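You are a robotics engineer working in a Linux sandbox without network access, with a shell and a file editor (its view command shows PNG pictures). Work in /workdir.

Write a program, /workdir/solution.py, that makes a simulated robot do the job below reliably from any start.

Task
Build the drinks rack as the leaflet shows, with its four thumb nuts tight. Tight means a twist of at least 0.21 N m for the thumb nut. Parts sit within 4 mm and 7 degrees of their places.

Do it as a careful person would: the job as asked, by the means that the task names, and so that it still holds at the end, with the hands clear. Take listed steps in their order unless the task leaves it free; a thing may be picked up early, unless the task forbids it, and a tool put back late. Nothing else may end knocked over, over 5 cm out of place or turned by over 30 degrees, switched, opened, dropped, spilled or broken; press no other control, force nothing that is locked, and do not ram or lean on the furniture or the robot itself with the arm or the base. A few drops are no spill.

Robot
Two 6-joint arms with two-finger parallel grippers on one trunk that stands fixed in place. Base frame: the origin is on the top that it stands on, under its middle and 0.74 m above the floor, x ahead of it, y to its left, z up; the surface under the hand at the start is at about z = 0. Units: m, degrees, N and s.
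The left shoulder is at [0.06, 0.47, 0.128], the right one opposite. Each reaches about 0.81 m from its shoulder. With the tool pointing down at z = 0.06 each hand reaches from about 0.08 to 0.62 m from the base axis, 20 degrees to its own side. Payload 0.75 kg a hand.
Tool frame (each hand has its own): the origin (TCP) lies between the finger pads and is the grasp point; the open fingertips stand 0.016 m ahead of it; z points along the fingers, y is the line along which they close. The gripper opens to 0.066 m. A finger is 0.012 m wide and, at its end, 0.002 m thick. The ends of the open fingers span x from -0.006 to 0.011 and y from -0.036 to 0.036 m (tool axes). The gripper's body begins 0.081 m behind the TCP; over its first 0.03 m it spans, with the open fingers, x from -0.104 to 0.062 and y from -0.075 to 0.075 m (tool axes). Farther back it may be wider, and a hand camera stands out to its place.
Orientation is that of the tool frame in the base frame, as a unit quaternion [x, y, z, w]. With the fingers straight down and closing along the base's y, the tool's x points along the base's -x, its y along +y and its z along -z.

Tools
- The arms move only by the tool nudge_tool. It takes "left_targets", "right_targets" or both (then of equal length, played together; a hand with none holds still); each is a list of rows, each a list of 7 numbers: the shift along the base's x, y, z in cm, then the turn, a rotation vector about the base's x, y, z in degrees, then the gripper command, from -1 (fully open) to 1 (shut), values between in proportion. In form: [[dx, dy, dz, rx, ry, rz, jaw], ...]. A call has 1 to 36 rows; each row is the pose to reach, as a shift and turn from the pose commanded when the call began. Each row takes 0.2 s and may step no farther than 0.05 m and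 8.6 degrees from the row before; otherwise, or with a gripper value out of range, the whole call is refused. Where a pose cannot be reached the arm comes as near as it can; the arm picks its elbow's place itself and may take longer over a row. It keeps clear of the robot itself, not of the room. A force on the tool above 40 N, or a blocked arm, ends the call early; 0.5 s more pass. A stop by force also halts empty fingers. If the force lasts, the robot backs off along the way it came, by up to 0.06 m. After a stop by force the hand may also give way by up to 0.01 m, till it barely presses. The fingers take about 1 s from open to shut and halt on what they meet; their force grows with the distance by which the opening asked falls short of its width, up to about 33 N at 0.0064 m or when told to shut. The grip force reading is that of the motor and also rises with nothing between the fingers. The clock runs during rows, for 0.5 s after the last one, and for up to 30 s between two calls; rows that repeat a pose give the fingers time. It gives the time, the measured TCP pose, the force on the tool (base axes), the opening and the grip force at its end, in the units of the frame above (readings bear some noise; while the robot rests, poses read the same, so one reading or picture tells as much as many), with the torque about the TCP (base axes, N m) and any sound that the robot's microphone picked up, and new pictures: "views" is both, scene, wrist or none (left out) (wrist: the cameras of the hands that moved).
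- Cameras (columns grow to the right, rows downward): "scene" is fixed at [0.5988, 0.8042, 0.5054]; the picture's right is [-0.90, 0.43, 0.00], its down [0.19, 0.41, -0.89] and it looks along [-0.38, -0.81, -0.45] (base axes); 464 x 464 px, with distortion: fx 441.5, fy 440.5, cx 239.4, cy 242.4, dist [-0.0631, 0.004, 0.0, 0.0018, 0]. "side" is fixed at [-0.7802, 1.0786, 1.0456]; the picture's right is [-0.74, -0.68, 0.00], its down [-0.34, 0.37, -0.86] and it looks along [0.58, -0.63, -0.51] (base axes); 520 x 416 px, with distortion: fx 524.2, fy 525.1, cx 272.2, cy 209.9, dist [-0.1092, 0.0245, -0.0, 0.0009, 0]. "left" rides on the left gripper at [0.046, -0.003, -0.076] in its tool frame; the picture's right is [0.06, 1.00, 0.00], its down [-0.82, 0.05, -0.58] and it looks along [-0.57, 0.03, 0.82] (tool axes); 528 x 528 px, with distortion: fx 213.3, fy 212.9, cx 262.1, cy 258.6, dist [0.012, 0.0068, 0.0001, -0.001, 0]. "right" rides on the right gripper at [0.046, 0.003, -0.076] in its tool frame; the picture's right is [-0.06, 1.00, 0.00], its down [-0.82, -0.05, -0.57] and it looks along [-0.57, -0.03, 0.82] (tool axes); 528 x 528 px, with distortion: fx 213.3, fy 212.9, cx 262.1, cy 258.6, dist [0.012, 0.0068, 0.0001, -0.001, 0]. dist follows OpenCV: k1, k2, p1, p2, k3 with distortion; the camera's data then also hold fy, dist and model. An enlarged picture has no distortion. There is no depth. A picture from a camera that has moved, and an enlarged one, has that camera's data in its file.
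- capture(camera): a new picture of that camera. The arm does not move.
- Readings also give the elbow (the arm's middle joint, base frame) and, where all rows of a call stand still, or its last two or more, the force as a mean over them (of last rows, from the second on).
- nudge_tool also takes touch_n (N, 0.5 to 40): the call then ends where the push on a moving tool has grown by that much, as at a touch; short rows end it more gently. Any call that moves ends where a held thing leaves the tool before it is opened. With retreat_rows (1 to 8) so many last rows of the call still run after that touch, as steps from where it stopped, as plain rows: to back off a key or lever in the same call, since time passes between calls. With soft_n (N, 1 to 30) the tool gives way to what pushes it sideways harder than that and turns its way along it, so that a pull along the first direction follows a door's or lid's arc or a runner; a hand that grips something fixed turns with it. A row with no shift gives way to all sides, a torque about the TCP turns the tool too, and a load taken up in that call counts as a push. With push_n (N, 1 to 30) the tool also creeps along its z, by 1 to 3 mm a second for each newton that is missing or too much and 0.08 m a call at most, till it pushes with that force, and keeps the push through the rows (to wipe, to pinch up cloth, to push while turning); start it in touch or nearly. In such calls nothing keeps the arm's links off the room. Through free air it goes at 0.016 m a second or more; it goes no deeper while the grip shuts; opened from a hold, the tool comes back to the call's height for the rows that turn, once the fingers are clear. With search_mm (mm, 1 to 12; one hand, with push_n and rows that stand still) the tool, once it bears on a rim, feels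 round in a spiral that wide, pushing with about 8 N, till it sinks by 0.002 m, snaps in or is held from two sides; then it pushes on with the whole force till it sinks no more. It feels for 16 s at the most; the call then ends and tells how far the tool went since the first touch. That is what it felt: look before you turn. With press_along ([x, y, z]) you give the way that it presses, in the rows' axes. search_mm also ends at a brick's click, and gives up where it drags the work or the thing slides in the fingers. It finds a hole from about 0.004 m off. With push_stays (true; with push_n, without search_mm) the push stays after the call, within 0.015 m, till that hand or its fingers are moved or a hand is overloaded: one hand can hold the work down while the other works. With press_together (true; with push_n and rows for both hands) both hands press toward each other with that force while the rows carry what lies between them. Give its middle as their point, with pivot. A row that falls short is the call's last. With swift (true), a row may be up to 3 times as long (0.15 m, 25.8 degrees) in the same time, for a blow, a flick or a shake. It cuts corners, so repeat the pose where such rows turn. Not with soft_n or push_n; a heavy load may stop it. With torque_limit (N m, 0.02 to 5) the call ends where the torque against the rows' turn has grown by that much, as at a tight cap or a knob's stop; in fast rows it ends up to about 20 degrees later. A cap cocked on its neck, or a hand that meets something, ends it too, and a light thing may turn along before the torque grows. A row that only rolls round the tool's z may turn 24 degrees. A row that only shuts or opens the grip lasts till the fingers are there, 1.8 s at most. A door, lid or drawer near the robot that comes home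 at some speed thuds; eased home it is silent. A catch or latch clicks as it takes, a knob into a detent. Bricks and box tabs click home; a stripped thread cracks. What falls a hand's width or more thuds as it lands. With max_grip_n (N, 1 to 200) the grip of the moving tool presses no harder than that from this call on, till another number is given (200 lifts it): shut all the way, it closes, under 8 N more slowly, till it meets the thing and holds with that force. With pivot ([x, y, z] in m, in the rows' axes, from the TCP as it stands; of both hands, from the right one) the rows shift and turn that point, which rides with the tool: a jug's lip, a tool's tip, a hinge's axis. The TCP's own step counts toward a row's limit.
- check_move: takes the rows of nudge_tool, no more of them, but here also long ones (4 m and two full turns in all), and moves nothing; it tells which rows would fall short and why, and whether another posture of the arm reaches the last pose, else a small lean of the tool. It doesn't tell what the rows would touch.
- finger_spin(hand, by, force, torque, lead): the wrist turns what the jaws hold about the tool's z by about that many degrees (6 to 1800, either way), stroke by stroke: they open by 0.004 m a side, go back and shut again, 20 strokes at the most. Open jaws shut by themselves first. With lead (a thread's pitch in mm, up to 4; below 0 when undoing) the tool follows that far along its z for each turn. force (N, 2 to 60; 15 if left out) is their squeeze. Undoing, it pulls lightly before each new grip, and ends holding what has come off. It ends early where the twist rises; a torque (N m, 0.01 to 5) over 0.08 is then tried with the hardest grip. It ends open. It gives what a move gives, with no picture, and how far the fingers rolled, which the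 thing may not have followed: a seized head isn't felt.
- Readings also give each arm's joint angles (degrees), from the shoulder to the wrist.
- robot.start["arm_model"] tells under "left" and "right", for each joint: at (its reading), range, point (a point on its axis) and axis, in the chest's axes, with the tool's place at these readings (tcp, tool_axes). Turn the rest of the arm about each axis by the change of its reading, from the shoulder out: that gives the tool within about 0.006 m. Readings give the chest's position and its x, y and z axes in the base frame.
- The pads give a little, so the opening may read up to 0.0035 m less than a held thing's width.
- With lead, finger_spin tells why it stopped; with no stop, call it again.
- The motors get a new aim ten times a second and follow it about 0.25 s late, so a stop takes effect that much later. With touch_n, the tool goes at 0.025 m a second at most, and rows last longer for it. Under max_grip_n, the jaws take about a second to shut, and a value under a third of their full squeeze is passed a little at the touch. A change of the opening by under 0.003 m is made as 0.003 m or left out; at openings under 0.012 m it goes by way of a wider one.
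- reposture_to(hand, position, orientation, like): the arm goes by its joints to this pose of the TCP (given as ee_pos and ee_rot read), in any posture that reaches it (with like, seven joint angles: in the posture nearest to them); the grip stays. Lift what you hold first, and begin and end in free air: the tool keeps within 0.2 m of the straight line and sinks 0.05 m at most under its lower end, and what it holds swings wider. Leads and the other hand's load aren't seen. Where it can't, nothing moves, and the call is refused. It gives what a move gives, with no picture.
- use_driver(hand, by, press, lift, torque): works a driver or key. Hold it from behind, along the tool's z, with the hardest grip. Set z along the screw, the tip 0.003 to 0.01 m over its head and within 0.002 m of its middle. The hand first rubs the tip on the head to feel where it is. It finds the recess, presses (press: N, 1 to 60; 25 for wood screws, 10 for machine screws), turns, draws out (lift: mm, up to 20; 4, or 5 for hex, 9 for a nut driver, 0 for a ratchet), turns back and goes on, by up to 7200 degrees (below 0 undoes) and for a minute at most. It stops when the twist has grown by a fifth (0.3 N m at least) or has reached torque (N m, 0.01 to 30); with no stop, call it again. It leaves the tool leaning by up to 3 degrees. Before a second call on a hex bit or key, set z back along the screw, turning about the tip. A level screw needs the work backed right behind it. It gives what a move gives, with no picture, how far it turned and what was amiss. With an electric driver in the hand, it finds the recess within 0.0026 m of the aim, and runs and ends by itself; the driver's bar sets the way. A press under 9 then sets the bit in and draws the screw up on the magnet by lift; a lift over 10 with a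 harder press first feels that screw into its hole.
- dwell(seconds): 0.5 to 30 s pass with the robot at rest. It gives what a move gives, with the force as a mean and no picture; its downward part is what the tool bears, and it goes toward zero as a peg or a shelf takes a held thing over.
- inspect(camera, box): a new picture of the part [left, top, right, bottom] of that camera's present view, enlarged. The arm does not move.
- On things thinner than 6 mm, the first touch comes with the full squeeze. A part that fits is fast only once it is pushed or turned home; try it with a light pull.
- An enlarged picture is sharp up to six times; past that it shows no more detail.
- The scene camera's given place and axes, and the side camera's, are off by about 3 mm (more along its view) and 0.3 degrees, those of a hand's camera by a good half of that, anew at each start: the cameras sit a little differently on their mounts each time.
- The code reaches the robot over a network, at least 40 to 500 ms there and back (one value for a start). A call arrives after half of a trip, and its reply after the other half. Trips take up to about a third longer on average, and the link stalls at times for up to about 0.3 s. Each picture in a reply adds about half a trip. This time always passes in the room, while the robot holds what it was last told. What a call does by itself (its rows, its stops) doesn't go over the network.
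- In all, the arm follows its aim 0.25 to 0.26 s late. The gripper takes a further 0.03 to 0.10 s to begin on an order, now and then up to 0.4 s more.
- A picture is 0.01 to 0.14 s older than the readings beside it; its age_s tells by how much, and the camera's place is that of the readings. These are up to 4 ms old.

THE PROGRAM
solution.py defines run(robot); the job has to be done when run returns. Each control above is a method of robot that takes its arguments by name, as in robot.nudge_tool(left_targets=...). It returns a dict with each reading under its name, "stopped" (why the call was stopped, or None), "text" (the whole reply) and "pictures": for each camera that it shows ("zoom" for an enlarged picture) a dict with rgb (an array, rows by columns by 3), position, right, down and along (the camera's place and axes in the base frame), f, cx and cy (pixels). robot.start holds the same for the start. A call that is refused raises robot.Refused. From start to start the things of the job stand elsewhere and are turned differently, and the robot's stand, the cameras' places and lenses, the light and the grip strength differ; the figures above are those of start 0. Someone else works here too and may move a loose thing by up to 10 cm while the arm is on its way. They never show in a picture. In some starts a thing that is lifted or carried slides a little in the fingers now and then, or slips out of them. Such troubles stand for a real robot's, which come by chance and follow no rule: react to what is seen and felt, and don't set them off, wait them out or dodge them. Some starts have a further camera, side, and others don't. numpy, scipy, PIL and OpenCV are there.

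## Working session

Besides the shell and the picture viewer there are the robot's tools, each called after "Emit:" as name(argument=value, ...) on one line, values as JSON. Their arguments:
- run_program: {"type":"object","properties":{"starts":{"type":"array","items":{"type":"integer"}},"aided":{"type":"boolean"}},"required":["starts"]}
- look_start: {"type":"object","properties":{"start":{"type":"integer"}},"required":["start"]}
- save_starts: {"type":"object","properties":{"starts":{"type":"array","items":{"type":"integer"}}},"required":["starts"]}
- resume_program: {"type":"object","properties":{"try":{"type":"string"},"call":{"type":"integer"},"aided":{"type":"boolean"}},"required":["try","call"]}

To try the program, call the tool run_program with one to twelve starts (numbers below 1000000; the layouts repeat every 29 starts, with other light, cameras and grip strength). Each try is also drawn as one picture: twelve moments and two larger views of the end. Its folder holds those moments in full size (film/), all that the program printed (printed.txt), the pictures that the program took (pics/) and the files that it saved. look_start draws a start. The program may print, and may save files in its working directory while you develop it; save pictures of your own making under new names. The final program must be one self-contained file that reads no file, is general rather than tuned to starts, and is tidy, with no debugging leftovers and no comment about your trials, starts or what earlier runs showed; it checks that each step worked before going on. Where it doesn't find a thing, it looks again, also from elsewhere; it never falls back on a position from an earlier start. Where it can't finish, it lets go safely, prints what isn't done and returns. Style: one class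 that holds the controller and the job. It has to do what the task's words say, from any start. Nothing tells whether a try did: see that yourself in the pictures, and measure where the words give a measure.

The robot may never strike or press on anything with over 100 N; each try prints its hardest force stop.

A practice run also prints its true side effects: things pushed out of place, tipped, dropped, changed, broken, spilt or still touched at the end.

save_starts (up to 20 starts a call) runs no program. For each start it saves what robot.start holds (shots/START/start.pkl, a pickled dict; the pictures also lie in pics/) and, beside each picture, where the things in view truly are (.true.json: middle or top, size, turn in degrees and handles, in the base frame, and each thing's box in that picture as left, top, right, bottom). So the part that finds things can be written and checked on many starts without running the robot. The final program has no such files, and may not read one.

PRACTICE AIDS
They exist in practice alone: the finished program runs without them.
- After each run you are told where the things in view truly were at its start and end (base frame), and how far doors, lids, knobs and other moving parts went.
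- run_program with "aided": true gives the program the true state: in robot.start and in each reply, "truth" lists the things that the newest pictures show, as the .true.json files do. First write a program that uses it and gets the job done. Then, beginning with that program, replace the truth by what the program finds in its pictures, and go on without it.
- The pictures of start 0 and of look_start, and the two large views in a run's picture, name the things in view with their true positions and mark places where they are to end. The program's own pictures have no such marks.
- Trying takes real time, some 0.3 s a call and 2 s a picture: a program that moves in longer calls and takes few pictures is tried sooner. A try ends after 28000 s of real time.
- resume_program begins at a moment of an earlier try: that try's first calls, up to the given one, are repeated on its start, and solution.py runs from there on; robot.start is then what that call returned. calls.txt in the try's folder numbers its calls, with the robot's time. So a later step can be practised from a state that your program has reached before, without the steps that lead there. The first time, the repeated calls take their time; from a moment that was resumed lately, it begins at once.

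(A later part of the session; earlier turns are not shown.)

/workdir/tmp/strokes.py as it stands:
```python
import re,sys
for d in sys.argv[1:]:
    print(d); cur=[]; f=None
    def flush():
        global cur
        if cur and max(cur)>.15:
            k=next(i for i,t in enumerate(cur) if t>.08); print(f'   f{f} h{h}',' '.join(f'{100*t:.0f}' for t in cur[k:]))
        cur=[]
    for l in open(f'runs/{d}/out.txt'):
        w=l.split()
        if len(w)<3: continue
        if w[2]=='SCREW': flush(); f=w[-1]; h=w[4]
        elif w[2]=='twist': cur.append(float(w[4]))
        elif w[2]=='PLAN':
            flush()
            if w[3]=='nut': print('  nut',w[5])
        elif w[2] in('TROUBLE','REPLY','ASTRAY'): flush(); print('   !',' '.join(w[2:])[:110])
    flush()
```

Emit:
run_program(starts=[115,127,256,124])

```text
start 115: the program ran to its end; ended at 2331 s after 1667 calls; force stops 0; side effects: none; picture: runs/076_start115/film.png
truly, at the start (base frame, m): upper deck middle [0.278, 0.233, 0.015], turned -177.0 degrees; rack post middle [0.445, -0.303, 0.091], turned -90.0 degrees; bay divider middle [0.245, -0.312, 0.033], turned -90.0 degrees; rack post middle [0.445, -0.361, 0.091], turned -90.0 degrees; bay divider middle [0.245, -0.364, 0.033], turned -90.0 degrees; rack post middle [0.445, -0.419, 0.091], turned -90.0 degrees; bay divider middle [0.245, -0.416, 0.033], turned -90.0 degrees; rack post middle [0.445, -0.477, 0.091], turned -90.0 degrees; bay divider middle [0.245, -0.468, 0.033], turned -90.0 degrees; red bay tag middle [0.155, 0.004, 0.015], turned 70.0 degrees; orange bay tag middle [0.08, -0.328, 0.015], turned -11.0 degrees; yellow bay tag middle [0.137, -0.055, 0.015], turned 121.0 degrees; green bay tag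 middle [0.128, 0.122, 0.015], turned 171.0 degrees; blue bay tag middle [0.196, -0.187, 0.015], turned 46.0 degrees; purple bay tag middle [0.208, -0.061, 0.015], turned 112.0 degrees; drinks sign middle [0.355, -0.39, 0.038], turned -90.0 degrees
truly, at the end (base frame, m): upper deck middle [0.31, -0.065, 0.169], turned -90.0 degrees; rack post middle [0.253, -0.21, 0.101], turned -1.0 degrees; bay divider middle [0.312, -0.107, 0.197], turned -90.0 degrees; rack post middle [0.366, 0.08, 0.101], turned -1.0 degrees; bay divider middle [0.312, -0.021, 0.197], turned -90.0 degrees; rack post middle [0.365, -0.21, 0.101], turned -90.0 degrees; bay divider middle [0.312, -0.108, 0.043], turned -90.0 degrees; rack post middle [0.255, 0.08, 0.101], turned 0.0 degrees; bay divider middle [0.312, -0.022, 0.043], turned -90.0 degrees; red bay tag middle [0.246, 0.022, 0.187], turned 90.0 degrees; orange bay tag middle [0.247, -0.065, 0.187], turned 90.0 degrees; yellow bay tag middle [0.247, -0.15, 0.187], turned 90.0 degrees; green bay tag middle [0.247, 0.022, 0.033], turned 90.0 degrees; blue bay tag middle [0.246, -0.065, 0.033], turned 90.0 degrees; purple bay tag middle [0.246, -0.151, 0.033], turned 90.0 degrees; drinks sign middle [0.373, -0.065, 0.202], turned -90.0 degrees
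Trying again: the deck slipped out of the fingers.
A thumb nut is tight: it bears 0.40 N m.
A thumb nut is tight: it bears 0.42 N m.
A thumb nut is tight: it bears 0.43 N m.
Trying again: the hand was stopped on its way.
A thumb nut is tight: it bears 0.38 N m.
The rack is built.
f19.6 0.0 21>0.3 21>-0.0 28>0.1 37>0.3 44>0.5 37>0.2 33>1.0 open 0.7
f19.9 0.0 19>0.2 22>-0.0 25>0.4 29>2.6 33>5.0 38>7.6 41>10.2 42>12.6 51>15.0 open 15.1
f20.0 0.0 24>0.0 18>0.1 30>0.3 40>0.5 45>0.9 36>1.9 36>1.9 37>2.0 18>1.9 open 2.1
f20.0 0.0 29>-0.1 21>0.2 20>0.1 27>0.2 41>0.5 43>2.1 40>3.7 39>3.9 32>4.1 open 4.0

start 127: the program ran to its end; ended at 2278 s after 1477 calls; force stops 0; side effects: none; picture: runs/076_start127/film.png
truly, at the start (base frame, m): upper deck middle [0.314, 0.234, 0.015], turned 1.0 degrees; rack post middle [0.445, -0.303, 0.091], turned -90.0 degrees; bay divider middle [0.245, -0.312, 0.033], turned -90.0 degrees; rack post middle [0.445, -0.361, 0.091], turned -90.0 degrees; bay divider middle [0.245, -0.364, 0.033], turned -90.0 degrees; rack post middle [0.445, -0.419, 0.091], turned -90.0 degrees; bay divider middle [0.245, -0.416, 0.033], turned -90.0 degrees; rack post middle [0.445, -0.477, 0.091], turned -90.0 degrees; bay divider middle [0.245, -0.468, 0.033], turned -90.0 degrees; red bay tag middle [0.184, -0.026, 0.015], turned 22.0 degrees; orange bay tag middle [0.444, 0.123, 0.015], turned 0.0 degrees; yellow bay tag middle [0.19, 0.078, 0.015], turned 81.0 degrees; green bay tag middle [0.182, -0.169, 0.015], turned 104.0 degrees; blue bay tag middle [0.007, -0.09, 0.015], turned 58.0 degrees; purple bay tag middle [0.102, -0.269, 0.015], turned -107.0 degrees; drinks sign middle [0.355, -0.39, 0.038], turned -90.0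 degrees
truly, at the end (base frame, m): upper deck middle [0.311, -0.065, 0.169], turned -90.0 degrees; rack post middle [0.254, -0.21, 0.101], turned -2.0 degrees; bay divider middle [0.313, -0.109, 0.197], turned -90.0 degrees; rack post middle [0.366, -0.21, 0.101], turned -91.0 degrees; bay divider middle [0.313, -0.023, 0.197], turned -90.0 degrees; rack post middle [0.254, 0.081, 0.101], turned 0.0 degrees; bay divider middle [0.312, -0.108, 0.043], turned -90.0 degrees; rack post middle [0.366, 0.08, 0.101], turned -2.0 degrees; bay divider middle [0.312, -0.022, 0.043], turned -90.0 degrees; red bay tag middle [0.248, 0.021, 0.187], turned -90.0 degrees; orange bay tag middle [0.248, -0.065, 0.187], turned -90.0 degrees; yellow bay tag middle [0.248, -0.151, 0.187], turned 91.0 degrees; green bay tag middle [0.247, 0.022, 0.033], turned 90.0 degrees; blue bay tag middle [0.246, -0.065, 0.033], turned 90.0 degrees; purple bay tag middle [0.246, -0.151, 0.033], turned -90.0 degrees; drinks sign middle [0.375, -0.066, 0.202], turned -90.0 degrees
A thumb nut is tight: it bears 0.33 N m.
Trying again: the nut is not where it was.
A thumb nut is tight: it bears 0.36 N m.
A thumb nut is tight: it bears 0.36 N m.
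A thumb nut is tight: it bears 0.36 N m.
The rack is built.
f22.3 -0.0 33>0.5 32>0.3 28>0.5 27>0.4 19>0.6 open 0.6
f22.2 0.0 34>-0.0 30>0.0 26>0.3 19>0.1 open 0.3
f22.1 0.0 40>-0.0 39>1.4 33>1.7 33>1.8 27>2.0 open 2.0
f22.3 0.0 31>0.0 30>-0.2 26>0.4 22>0.5 19>0.5 18>0.6 31>0.5 41>0.8 38>0.6 open 0.7

start 256: the program ran to its end; ended at 2223 s after 1469 calls; force stops 0; side effects: none; picture: runs/076_start256/film.png
truly, at the start (base frame, m): upper deck middle [0.09, 0.261, 0.015], turned 172.0 degrees; rack post middle [0.445, -0.303, 0.091], turned -90.0 degrees; bay divider middle [0.245, -0.312, 0.033], turned -90.0 degrees; rack post middle [0.445, -0.361, 0.091], turned -90.0 degrees; bay divider middle [0.245, -0.364, 0.033], turned -90.0 degrees; rack post middle [0.445, -0.419, 0.091], turned -90.0 degrees; bay divider middle [0.245, -0.416, 0.033], turned -90.0 degrees; rack post middle [0.445, -0.477, 0.091], turned -90.0 degrees; bay divider middle [0.245, -0.468, 0.033], turned -90.0 degrees; red bay tag middle [0.424, -0.125, 0.015], turned -126.0 degrees; orange bay tag middle [0.311, 0.212, 0.015], turned -106.0 degrees; yellow bay tag middle [0.136, -0.168, 0.015], turned 150.0 degrees; green bay tag middle [0.31, 0.366, 0.015], turned -39.0 degrees; blue bay tag middle [0.45, -0.008, 0.015], turned 135.0 degrees; purple bay tag middle [0.126, -0.044, 0.015], turned -172.0 degrees; drinks sign middle [0.355, -0.39, 0.038], turned -90.0 degrees
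truly, at the end (base frame, m): upper deck middle [0.311, -0.064, 0.169], turned -90.0 degrees; rack post middle [0.254, -0.209, 0.101], turned -2.0 degrees; bay divider middle [0.313, -0.107, 0.197], turned -89.0 degrees; rack post middle [0.366, -0.21, 0.101], turned -92.0 degrees; bay divider middle [0.312, -0.021, 0.197], turned -90.0 degrees; rack post middle [0.255, 0.08, 0.101], turned 0.0 degrees; bay divider middle [0.312, -0.108, 0.043], turned -90.0 degrees; rack post middle [0.366, 0.08, 0.101], turned -1.0 degrees; bay divider middle [0.312, -0.022, 0.043], turned -90.0 degrees; red bay tag middle [0.248, 0.022, 0.187], turned -90.0 degrees; orange bay tag middle [0.248, -0.064, 0.187], turned -90.0 degrees; yellow bay tag middle [0.248, -0.15, 0.187], turned 91.0 degrees; green bay tag middle [0.247, 0.022, 0.033], turned -91.0 degrees; purple bay tag middle [0.247, -0.151, 0.033], turned -90.0 degrees; drinks sign middle [0.375, -0.064, 0.202], turned -90.0 degrees; thumb nut middle [0.366, -0.21, 0.179], turned 128.0 degrees
A thumb nut is tight: it bears 0.34 N m.
A thumb nut is tight: it bears 0.38 N m.
A thumb nut is tight: it bears 0.41 N m.
Trying again: the nut is not where it was.
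A thumb nut is tight: it bears 0.41 N m.
The rack is built.
f25.7 0.0 40>-0.0 36>0.2 28>0.4 open 0.2
f26.5 0.0 27>2.9 29>6.3 33>9.7 39>13.2 43>16.6 40>19.7 34>19.8 28>19.9 open 19.8
f25.9 0.0 17>-0.1 18>0.1 32>-0.1 41>-0.0 45>2.2 35>2.3 open 2.2
f26.6 0.0 20>0.4 15>0.1 16>0.3 29>0.3 41>0.5 43>3.0 46>4.9 36>5.0 open 5.1

start 124: the program ran to its end; ended at 2135 s after 1438 calls; force stops 0; side effects: none; picture: runs/076_start124/film.png
truly, at the start (base frame, m): upper deck middle [0.37, 0.292, 0.015], turned 1.0 degrees; rack post middle [0.495, -0.253, 0.091], turned -90.0 degrees; bay divider middle [0.295, -0.262, 0.033], turned -90.0 degrees; rack post middle [0.495, -0.311, 0.091], turned -90.0 degrees; bay divider middle [0.295, -0.314, 0.033], turned -90.0 degrees; rack post middle [0.495, -0.369, 0.091], turned -90.0 degrees; bay divider middle [0.295, -0.366, 0.033], turned -90.0 degrees; rack post middle [0.495, -0.427, 0.091], turned -90.0 degrees; bay divider middle [0.295, -0.418, 0.033], turned -90.0 degrees; red bay tag middle [0.132, -0.097, 0.015], turned 118.0 degrees; orange bay tag middle [0.171, -0.043, 0.015], turned -118.0 degrees; yellow bay tag middle [0.234, 0.104, 0.015], turned -52.0 degrees; green bay tag middle [0.201, 0.434, 0.015], turned 31.0 degrees; blue bay tag middle [0.223, -0.124, 0.015], turned 162.0 degrees; purple bay tag middle [0.233, -0.038, 0.015], turned 121.0 degrees; drinks sign middle [0.405, -0.34, 0.038], turned -90.0 degrees
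truly, at the end (base frame, m): upper deck middle [0.36, -0.014, 0.169], turned -90.0 degrees; rack post middle [0.416, 0.13, 0.101], turned -2.0 degrees; bay divider middle [0.362, 0.029, 0.197], turned 90.0 degrees; rack post middle [0.304, 0.13, 0.101], turned 0.0 degrees; bay divider middle [0.362, -0.057, 0.197], turned -90.0 degrees; rack post middle [0.304, -0.16, 0.101], turned -2.0 degrees; bay divider middle [0.361, -0.057, 0.043], turned -90.0 degrees; rack post middle [0.416, -0.16, 0.101], turned -91.0 degrees; bay divider middle [0.361, 0.028, 0.043], turned -90.0 degrees; red bay tag middle [0.298, 0.072, 0.187], turned 90.0 degrees; orange bay tag middle [0.297, -0.013, 0.187], turned -90.0 degrees; yellow bay tag middle [0.297, -0.099, 0.187], turned -90.0 degrees; green bay tag middle [0.297, 0.071, 0.033], turned -90.0 degrees; blue bay tag middle [0.297, -0.015, 0.033], turned -90.0 degrees; purple bay tag middle [0.297, -0.101, 0.033], turned 90.0 degrees; drinks sign middle [0.424, -0.015, 0.202], turned -90.0 degrees
A thumb nut is tight: it bears 0.45 N m.
A thumb nut is tight: it bears 0.41 N m.
A thumb nut is tight: it bears 0.42 N m.
A thumb nut is tight: it bears 0.42 N m.
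The rack is built.
f33.6 0.0 22>-0.2 35>0.4 48>0.4 56>2.0 open 1.9
f33.4 0.0 39>2.0 37>2.2 25>2.3 open 2.3
f33.0 0.0 35>0.0 31>0.1 26>0.3 23>0.3 open 0.4
f33.0 -0.0 28>0.0 49>0.1 54>2.1 open 2.1
```

```bash
cd /workdir; python3 tmp/strokes.py 076_start115 076_start256 076_start124 076_start127; grep -n "SAVED\|PLAN nut" runs/076_start256/out.txt | cut -c1-150 | sed -n 10,24p
```

```text
076_start115
   ! REPLY left stopped in row 16 (left hand): the held thing left the tool; the commanded pose is now the measured
   ! TROUBLE the deck slipped out of the fingers
  nut left
   f20.1 h-1.05 9 5 7 1 -2 2 9 16 23 24 21 21 18 12
   f19.6 h-1.6 32 40 40 32 32
  nut left
   f20.2 h-0.96 13 14 17 14 19 20 20 17 24 24 27 21 21 17
   f20.1 h-1.18 35 26 23
   f19.8 h-1.21 37 41 43
  nut left
  nut right
   f19.9 h-1.09 14 12 15 18 24 23 28 26 32 34 32 43 42
  nut left
   ! REPLY left None ["left hand out of reach, approached as far as the arm can: row 2 (row 2: the arm would meet t
   ! TROUBLE the hand was stopped on its way
  nut left
  nut right
   f20.3 h-1.39 12 13 15 17 14 15 16 20 25 22 25 28 34 34 38 39 24
   f20.1 h-1.61 17 27 34 33 34 24 25
076_start256
  nut left
   f26.1 h-0.31 11 22 21 21 22 19 14 9
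   f25.7 h-1.0 25 29 33 36 28 27
   f25.6 h-1.04 20 19 14 8
   f25.7 h-1.02 30 22 11
  nut left
   f26.2 h-0.75 12 12 12 14 15 20 20 18 22 23 23 16 10
   f26.3 h-1.2 22 28 26 30 33 38 38 26 20
   f25.9 h-1.28 16 10 -0 29 26 26 5
  nut left
  nut right
   f26.2 h-0.89 9 7 14 17 26 28 28 34 34 36 42 40
  nut left
   ! TROUBLE the nut is not where it was
  nut left
  nut right
   f26.2 h-0.8 9 7 13 17 10 3 29 29 28 34 38 43
076_start124
  nut left
  nut left
   f32.8 h-1.15 15 26 24 32 33 34 40 49
  nut left
   f33.5 h-1.06 11 12 13 15 19 24 30 37 35 33 41 40
  nut right
   f33.0 h-1.46 14 21 20 16 18 22 30 30 30 38 41 43
  nut left
  nut right
   f32.9 h-1.04 16 18 23 25 29 35 34 40 44
076_start127
  nut left
   f22.4 h-1.22 15 4 17 24 24 28 32 33 25 22
   f22.1 h-1.48 18 16 10 17 30 32 28 26 18
  nut left
   ! TROUBLE the nut is not where it was
  nut left
   f22.1 h-0.68 10 6 7 9 7 10 3 9 14 15 21 23 27 31 35 36 26 24
   f22.1 h-1.12 16 7 34 26 24 17
  nut left
  nut right
   f22.2 h-0.95 8 6 6 9 8 9 14 17 19 22 27 30 30 35 34 39 28 21
   f22.3 h-1.41 23 17 12 2
   f22.1 h-1.41 20 16 8 3 28 24 18 21
  nut left
  nut right
   f22.0 h-1.04 17 16 13 9 19 25 28 30 34 38 30 22
   f22.1 h-1.52 11 10 16 29 28 26 23 19
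463: 560.0 #391 SAVED 391
509: 619.3 #431 SAVED 431
510: 619.3 #431 PLAN nut left left tilt 0 0.028 0.0 False [369.5  179.68  -0.17] [362.08  88.68 177.67]
610: 908.3 #612 SAVED 612
611: 908.3 #612 PLAN nut left left tilt 0 0.028 0.0 False [394.94 376.68  -0.02] [249.7   86.61 178.31]
718:1178.3 #780 SAVED 780
719:1178.3 #780 PLAN nut left left tilt 0 0.028 6.1 True [330.24 303.73  -0.15] [140.  60.   0.]
736:1210.9 #801 PLAN nut right right tilt 0 0.028 0.0 False [140.21  60.11  -1.01] [ 368.56 -201.62  177.63]
828:1464.3 #944 SAVED 944
829:1464.3 #944 PLAN nut left left tilt 0 0.028 6.2 True [231.18 466.49  -0.03] [140.  60.   0.]
838:1480.9 #955 PLAN nut left left tilt 0 0.028 6.3 True [179.19 406.36  -0.13] [140.  60.   0.]
854:1516.5 #977 PLAN nut right right tilt 0 0.028 0.0 False [140.    60.33  -0.96] [ 254.12 -204.24  177.82]
942:1764.3 #1115 SAVED 1115
982:1805.9 #1146 SAVED 1146
1032:1864.9 #1187 SAVED 1187
```

```bash
cd /workdir && ls dev tmp | head -120 && wc -l dev/*.py && cat dev/job.py
```

```text
dev:
Pdeck.pkl
__pycache__
arm.py
brief.sh
build.py
cal1.py
cal2.py
cal3.py
cal4.py
cal5.py
cm.py
core.py
deckway.py
devlog.py
dry.py
ed.py
explib.py
eyes.py
fake.py
fr.py
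gauges.py
geo.py
geo2.py
geo3.py
geom.py
head.txt
job.py
kin.py
lint.py
models.py
montage.py
nuts.py
ov.py
pics.py
plan.py
reach.py
replay.py
rs.py
rs2.py
search.py
shapes.py
sight.py
sim.py
skills.py
slides.py
stats.py
t1.py
t_.py
tab.py
tile.py
tp.py
tr.sh
vis.py

tmp:
a0.png
a1.png
blue.py
c228.png
c234.png
cal3_010_start0.pkl
cal3_010_start10.pkl
cal3_010_start3.pkl
cal_010_start0.pkl
cal_010_start10.pkl
cal_010_start3.pkl
d.png
dev_018
dev_024
dev_026
dev_031
dev_038
dev_039
dev_043
dev_045
dev_046
dev_047
dev_050
dev_057
dev_065
dev_066
e1.png
e2.png
final_050.py
final_057.py
final_065.py
final_066.py
l.txt
l236.txt
l238.txt
la.txt
lb.txt
lean.py
lean2.py
m_left_0.png
m_left_12.png
m_left_24.png
m_right_0.png
m_right_12.png
m_right_24.png
m_scene_0.png
m_scene_12.png
m_scene_24.png
m_side_0.png
m_side_12.png
m_side_24.png
n.py
phase.py
probe_head.py
rows0.pkl
rows6.pkl
sg.png
sim0
sim16
sim3
sim5
solution_048_debug.py
st.png
strokes.py
    21 dev/arm.py
    26 dev/build.py
    19 dev/cal1.py
    14 dev/cal2.py
    19 dev/cal3.py
    45 dev/cal4.py
     9 dev/cal5.py
    37 dev/cm.py
   358 dev/core.py
    19 dev/deckway.py
    82 dev/devlog.py
    75 dev/dry.py
     4 dev/ed.py
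    28 dev/explib.py
    18 dev/eyes.py
    22 dev/fake.py
    17 dev/fr.py
    21 dev/gauges.py
    43 dev/geo.py
     7 dev/geo2.py
     7 dev/geo3.py
   122 dev/geom.py
   213 dev/job.py
    18 dev/kin.py
    24 dev/lint.py
    33 dev/models.py
    15 dev/montage.py
    18 dev/nuts.py
    19 dev/ov.py
     6 dev/pics.py
   468 dev/plan.py
    43 dev/reach.py
    18 dev/replay.py
    32 dev/rs.py
    25 dev/rs2.py
   382 dev/search.py
   109 dev/shapes.py
   182 dev/sight.py
    76 dev/sim.py
   605 dev/skills.py
    15 dev/slides.py
    18 dev/stats.py
    18 dev/t1.py
    43 dev/t_.py
    13 dev/tab.py
    15 dev/tile.py
    26 dev/tp.py
   148 dev/vis.py
  3595 total
from skills import *


class Job(Skills):
    def __init__(self, robot):
        self.wake_up(robot)
        self.furnish()
        self.base, self.deck, self.tray, self.leaflet = map(self.new_thing, ('base', 'deck', 'tray', 'leaflet'))
        for kind, places in (('divider', TRAY_DIVIDERS), ('post', TRAY_POSTS), ('sign', [(0, 0)])):
            for at in places:
                self.new_thing(kind, pose(np.r_[at, 8] * MM), doubts(.5, .1, .3, .5), self.tray)
        for kind in TAG_COLOURS + ('nut',) * 4:
            self.new_thing(kind)
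        self.deck_home = None
        self.write_steps()

    # ------------------------------------------------------------ the job

    def write_steps(self):
        base, deck = self.base, self.deck
        steps = ([(kind, base, (*at, FLOOR)) for kind, at in zip(TAG_COLOURS[:3], TAG_SLOTS)]
                 + [('divider', base, (*at, FLOOR)) for at in DIVIDER_SLOTS]
                 + [('post', base, (*at, FLOOR)) for at in CORNERS]
                 + [('check', base, (0, 0, 0)), ('deck', base, (0, 0, 153))]
                 + [('nut', deck, (*at, FLOOR + 6)) for at in CORNERS]
                 + [('sign', deck, (*SIGN_SLOT, FLOOR))]
                 + [('divider', deck, (*at, FLOOR)) for at in DIVIDER_SLOTS]
                 + [(kind, deck, (*at, FLOOR)) for kind, at in zip(TAG_COLOURS[3:], TAG_SLOTS)]
                 + [('check', deck, (0, 0, 0))])
        self.steps = [Record(kind=kind, parent=parent, slot=pose(np.array(at) * MM), thing=None, done=False, tries=0)
                      for kind, parent, at in steps]

    def goals(self, step):
        turns = TURNS.get(step.kind, 2)
        return [self.where(step.parent) @ step.slot @ pose(axes=spin(2, 2 * np.pi * k / turns)) for k in range(turns)]

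    def spare(self, kinds):
        return [thing for thing in self.everything
                if thing.kind in kinds and not any(thing is step.thing for step in self.steps)]

    def carry(self, thing, plan, parent):
        """Takes a thing to the planned place on parent, or on the table."""
        self.log('PLAN', thing.kind, plan.take.arm.name, plan.put.arm.name, 'tilt', plan.take.grip.tilt, round(plan.take.grip.width, 3), round(plan.cost, 1), parent is None, self.where(thing)[:3, 3] * 1000, plan.place[:3, 3] * 1000)
        thing.errand = Record(arm=plan.put.arm, parent=parent, slot=inverse(self.where(parent)) @ plan.place)
        try:
            self.park(self.other(plan.take.arm))
            self.pick(plan.take.arm, thing, plan.take.grip)
            if plan.put.arm is not plan.take.arm:
                self.hand_over(thing, plan)
            self.put(plan.put.arm, thing, parent, thing.errand.slot)
            if parent is not None and thing.kind in ('divider', 'sign'):
                self.straighten(plan.put.arm, thing, plan.put.grip)
        except Exception:
            plan.put.grip.cost += .7
            raise

    def straighten(self, arm, card, grip):
        """Sets a card in anew, twice at the most, if it has tipped against the wall of its slot."""
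        parent, slot = card.errand.parent, card.errand.slot
        for _ in range(2):
            top = apply(inverse(slot) @ card.T, card.shape.high * UP)
            self.log('  TOP', card.kind, top * 1000)
            if abs(top[FACES[card.kind]]) < 2 * MM:
                return
            self.log('STRAIGHTEN', card.kind)
            self.park(self.other(arm))
            self.pick(arm, card, grip)
            self.put(arm, card, parent, slot)

    def find(self, things):
        """Makes sure that it is known where the things are, and which way up."""
        self.survey(things)
        for thing in things:
            if thing.fallen:
                self.examine(thing)

    def bring_forward(self):
        """Takes the small parts that the rack is going to hide to the table's front."""
        for thing in self.spare(SMALL):
            self.find([thing])
            x, y, _ = (inverse(self.base.T) @ self.where(thing))[:3, 3]
            if x > .05 and abs(y) < .2:
                plan = self.plan(thing, list(islice(self.halts(thing), 72)))
                if plan is not None:
                    self.carry(thing, plan, None)

    def fetch(self, step):
        """Takes a spare part to the step's place, or to a halt on its way there."""
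        spare = self.spare([step.kind])
        self.find([step.parent] + spare)
        slots = [inverse(self.where(step.parent)) @ goal for goal in self.goals(step)]
        for thing in spare:
            if thing.parent is step.parent and any(self.sits(thing, slot) for slot in slots):
                thing.errand.slot = next(slot for slot in slots if self.sits(thing, slot))
                self.confirm(thing)
                step.thing = thing
                return
        for group in filter(None, ([thing for thing in spare if self.out_of_order(thing)], spare)):
            plans = [(plan, thing) for thing in group if (plan := self.plan(thing, self.goals(step))) is not None]
            if plans:
                break
            if self.move_aside(group[self.random.integers(len(group))]):
                return
        else:
            for thing in filter(self.out_of_order, spare):
                if thing.last is not None:
                    self.distrust(thing)
            raise RuntimeError(f'the {name_of(step)} is out of reach')
        plan, thing = min(plans, key=lambda entry: entry[0].cost)
        self.carry(thing, plan, None if plan.halt else step.parent)
        if not plan.halt:
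            step.thing = thing

    def on_rack(self, thing):
        """Whether a spare part lies on the rack, where it is in the way."""
        return (np.abs((inverse(self.base.T) @ self.where(thing))[:2, 3]) < self.base.shape.high[:2]).all()

    def out_of_order(self, thing):
        """Whether a spare part lies where or as it shouldn't, so that it is to be taken first."""
        return self.on_rack(thing) or thing.parent is None and (thing.kind not in SMALL or thing.T[2, 2] < .9)

    def clear_rack(self):
        """Takes the deck, if it has fallen among the lower parts, by way of the posts back to where it lay."""
        deck = self.deck
        self.find([deck])
        if deck.parent is None and self.on_rack(deck):
            seats = self.goals(next(step for step in self.steps if step.kind == 'deck'))
            for goals, parent in ((seats, self.base), ([self.deck_home], None)):
                plan = self.plan(deck, goals)
                if plan is not None:
                    self.carry(deck, plan, None if plan.halt else parent)
        elif self.deck_home is None:
            self.deck_home = deck.T

    def check(self, parent):
        """Looks over the parts that stand on a plate, and takes up the step of any that has left its place again."""
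        for step in self.steps:
            if step.parent is parent and step.done and step.kind not in ('check', 'deck', 'nut'):
                thing = step.thing
                self.believe(thing, thing.errand.slot, SEATED, parent)
                near = [arm for arm in self.arms if self.seen(arm, self.where(arm), thing) > .4
                        and np.linalg.norm((self.camera(arm) - self.where(thing))[:3, 3]) < .3]
                step.thing, step.done = None, False
                self.confirm(thing, near[0] if near else None)
                step.thing, step.done = thing, True

    def carry_out(self, step):
        if step.kind == 'check':
            self.clear_rack()
            if step.parent is self.deck or self.deck.parent is None:
                self.check(step.parent)
            step.done = True
            return
        if step.kind == 'post':
            self.bring_forward()
        if step.thing is None or step.thing.T is None:
            step.thing = None
            self.fetch(step)
        if step.thing is not None:
            if step.kind == 'nut':
                self.tighten(step.thing.errand.arm, step.thing)
            step.done = True

    def recover(self):
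        """After a mishap: puts back what a hand holds, draws the hands back and doubts where the plates are."""
        for arm in self.arms:
            thing = self.held(arm)
            try:
                if thing is not None:
                    self.put(arm, thing, *self.refuge(arm, thing))
            except Exception as trouble:
                self.log('TROUBLE in recovery', trouble)
                print(f'The {name_of(thing)} cannot be put back: {trouble}.')
            try:
                if self.held(arm) is not None:
                    self.lower(arm, thing)
                if self.clearance(arm, arm.q, self.obstacles(arm), arm.width) < .02 or arm.opening < .01:
                    self.let_go(arm)
            except Exception as trouble:
                self.log('TROUBLE in recovery', trouble)
                print(f'The {arm.name} hand cannot draw back: {trouble}.')
                arm.lost = True
        for thing in (self.base, self.tray):
            if thing.T is not None:
                self.loosen(thing, doubts(2, 0, 0, 1))
        for step in self.steps:
            if step.kind == 'check' and self.deck.fallen:
                step.done = False

    def build(self):
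        """Goes through the leaflet's steps in order, trying each again until it has worked."""
        surveyed = False
        while (step := next((step for step in self.steps if not step.done), None)) and step.tries < 14:
            step.tries += 1
            try:
                if not surveyed:
                    surveyed = True
                    self.survey(self.everything, thorough=True)
                self.carry_out(step)
            except Exception as trouble:
                self.log('TROUBLE', trouble)
                print(f'Trying again: {trouble}.')
                self.recover()
            if step.done:
                self.caution = 0
                self.log('step')
        for arm in self.arms:
            try:
                self.park(arm)
            except Exception as trouble:
                print(f'The {arm.name} hand stays where it is: {trouble}.')
        left = [f'{name_of(step)} on the {step.parent.kind}' for step in self.steps if not step.done]
        print('Not done: ' + ', '.join(left) + '.' if left else 'The rack is built.')
```

```bash
cd /workdir && cat tmp/tail_full.py && cat dev/build.py && grep -n "def " dev/skills.py
```

```text
from scipy.optimize import least_squares
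from scipy.ndimage import map_coordinates
def lobes(s,view,nut):
    """absolute turn of the nut's lobes (deg), in the believed frame"""
    C=inverse(s.camera(view.arm)); g=np.log(view.image.mean(2)); c0=apply(s.where(nut),(0,0,.016))
    def at(P):
        u=project(view,apply(C,P)); return map_coordinates(g,[u[...,1],u[...,0]],order=1,mode='nearest')
    a=np.radians(np.arange(0,360,1.)); ring=np.c_[np.cos(a),np.sin(a),0*a]
    cands=np.array([(x,y,r) for x in np.arange(-3,3.1,.4) for y in np.arange(-3,3.1,.4) for r in (13.6,14,14.4)])*MM
    cs=c0+cands*[1,1,0]; rg=ring[::6]
    sc=np.clip(at(cs[:,None]+rg*(cands[:,2,None,None]+.4*MM))-at(cs[:,None]+rg*(cands[:,2,None,None]-.4*MM)),-.3,.3).mean(1)
    c,rad=cs[sc.argmax()],cands[sc.argmax(),2]/MM
    r=rad+np.arange(-1,1,.03); prof=at(c+r[None,:,None]*MM*ring[:,None]); d=prof[:,6:]-prof[:,:-6]
    w=np.clip(d.max(1)/.12,0,1)**2; rho=r[3:-3][d.argmax(1)]
    A=np.c_[a*0+1,np.cos(a),np.sin(a),np.cos(2*a),np.sin(2*a),np.cos(14*a),np.sin(14*a)]; ww=w
    for width in (.5,.3,.2,.1,.1,.06,.06,.06):
        x=np.linalg.lstsq(A*ww[:,None]**.5,rho*ww**.5,rcond=None)[0]; ww=w/(1+((A@x-rho)/width)**2)
    return np.degrees(np.arctan2(x[6],x[5]))/14,np.hypot(x[5],x[6])
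class Angle:
    def __init__(o,s,arm,nut): o.s,o.arm,o.nut,o.last,o.zero=s,arm,nut,None,0
    def __call__(o):
        v,amp=lobes(o.s,o.s.photograph(o.arm,o.s.corners(o.nut),.02),o.nut); v=-v; step=360/14
        if o.last is None: o.last=o.zero=v
        v=o.last+(v-o.last+8)%step-8
        if amp>.07: o.last=v
        return f'{v-o.zero:.1f}'+'?'*bool(amp<.09)
def run(robot):
    s=X(Spy(robot))
    try:
        s.build(); s.say('PROBE')
        nuts=[st.thing for st in s.steps if st.kind=='nut']
        for arm,mine in((s.left,nuts[:2]),(s.right,nuts[2:])):
            for nut in mine:
                if s.go_and_see(arm,[nut],.16,(0,20)): s.track(s.photograph(arm),s.deck)
                angle=Angle(s,arm,nut)
                if not s.grip_nut(arm,nut): print('no grip'); continue
                start=arm.q[5]; out=[f'f{arm.squeeze} {angle()}']; tq=[]
                for k in range(9):
                    s.roll(arm,start+(k+1)*3.5*DEG); tq.append(s.wrist_torque(arm)); out.append(f'{100*tq[-1]:.0f}>{angle()}')
                    if max(tq)>.33 and tq[-1]<max(tq)-.1 or tq[-1]>.52: break
                s.set_fingers(arm,NUT_SPAN); print(' '.join(out),'open',angle()); s.let_go(arm)
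            s.park(arm)
    except Exception: s.say(traceback.format_exc()); print(traceback.format_exc()); s.save()
"""build.py final|debug [tail-file] : joins the modules into /workdir/solution.py"""
import sys,re,os
D='/workdir/dev/'; mode=sys.argv[1]; out=os.environ.get('OUT','/workdir/solution.py')
tops,bodies=[],[]
for m in 'geom shapes sight core plan search skills job'.split():
    s=open(D+m+'.py').read(); s=re.sub(r'^from (geom|shapes|sight|core|plan|search|skills) import \*\n','',s,flags=re.M)
    s=re.sub(r'^U = .*\n','',s,flags=re.M)
    k=re.search(r'^class \w+(\(\w+\))?:\n',s,flags=re.M)
    tops.append((s[:k.start()] if k else s).strip('\n'))
    if k: bodies.append(s[k.end():].strip('\n'))
init=re.match(r'(.*?)\n\n(?=    # ---)',bodies[-1],flags=re.S); bodies[-1]=bodies[-1][init.end():]; bodies.insert(0,init.group(1))
head=open(D+'head.txt').read()
text=head+'\n\n\n'.join(t for t in tops if t)+'\n\n\nclass RackBuilder:\n    """Keeps a picture of the table and of its own errors, and builds the rack step by step."""\n\n'+'\n\n'.join(bodies)+'\n'
if mode=='final':
    text=text.replace("    def log(self, *a):\n        pass\n\n","")
    text=re.sub(r'^ *self\.log\(.*\n','',text,flags=re.M)
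    text=re.sub(r'^.*# LOG\n','',text,flags=re.M)
    text+='\n\ndef run(robot):\n    RackBuilder(robot).build()\n'
else:
    text="import os; os.environ['OMP_NUM_THREADS']=os.environ['OPENBLAS_NUM_THREADS']='1'\n"+text+open(D+'devlog.py').read().replace('from job import *','import traceback')+'\nclass X(Log,RackBuilder): pass\ncv2.setNumThreads(1)\n'
    text+=open(sys.argv[2]).read() if len(sys.argv)>2 else '''def run(robot):
    s=X(Spy(robot))
    try: s.build()
    except Exception: s.say(traceback.format_exc()); s.save()
'''
open(out,'w').write(text)
33:    def travel(self, arm, q, corners=None):
49:    def park(self, arm):
54:    def glide(self, arm, T, step=.008, push=None, free=True):
63:    def miss(self, arm, T, point):
68:    def line_up(self, arm, T, back, point, within=.7 * MM, turned=.8 * DEG, short=np.inf):
79:    def set_fingers(self, arm, opening):
85:    def go_and_see(self, arm, targets, distance, tilts=(0, 20, 40), liking=lambda sight: 0):
103:    def watch(self, arm, thing, *more, earlier=()):
109:        def liking(sight):
115:    def nearest_arm(self, point):
118:    def seek(self, thing):
146:    def scan(self, arm):
154:    def hunt(self, thing, clues):
179:    def survey(self, wanted, thorough=False):
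181:        def found():
205:    def letter_is_upright(self, view, tag):
215:    def orient(self, view, thing):
235:    def examine(self, thing):
251:    def gauge(self, arm, thing, view=None):
265:    def trace_post(self, arm, post):
280:    def surroundings(self, parent, slot):
288:    def take_aim(self, eye, arm, thing, parent, near):
307:    def locate(self, arm, thing):
320:    def approach(self, arm, thing, grip):
330:    def move_aside(self, thing):
356:    def take(self, arm, thing, grip):
381:    def pick(self, arm, thing, grip):
390:    def hand_over(self, thing, plan):
407:    def let_go(self, arm):
412:    def lower(self, arm, thing):
420:    def end_on(self, arm, hover):
432:    def put(self, arm, thing, parent, slot):
438:        def tool(height):
441:        def miss():
444:        def short():
492:    def sits(thing, slot):
497:    def confirm(self, thing, eye=None):
524:    def roll(self, arm, angle, step=6 * DEG, **options):
532:    def wrist_torque(self, arm):
535:    def grip_nut(self, arm, nut):
537:        def tool(height):
542:        def miss():
568:    def wrench(self, arm, nut):
593:    def tighten(self, arm, nut):
```

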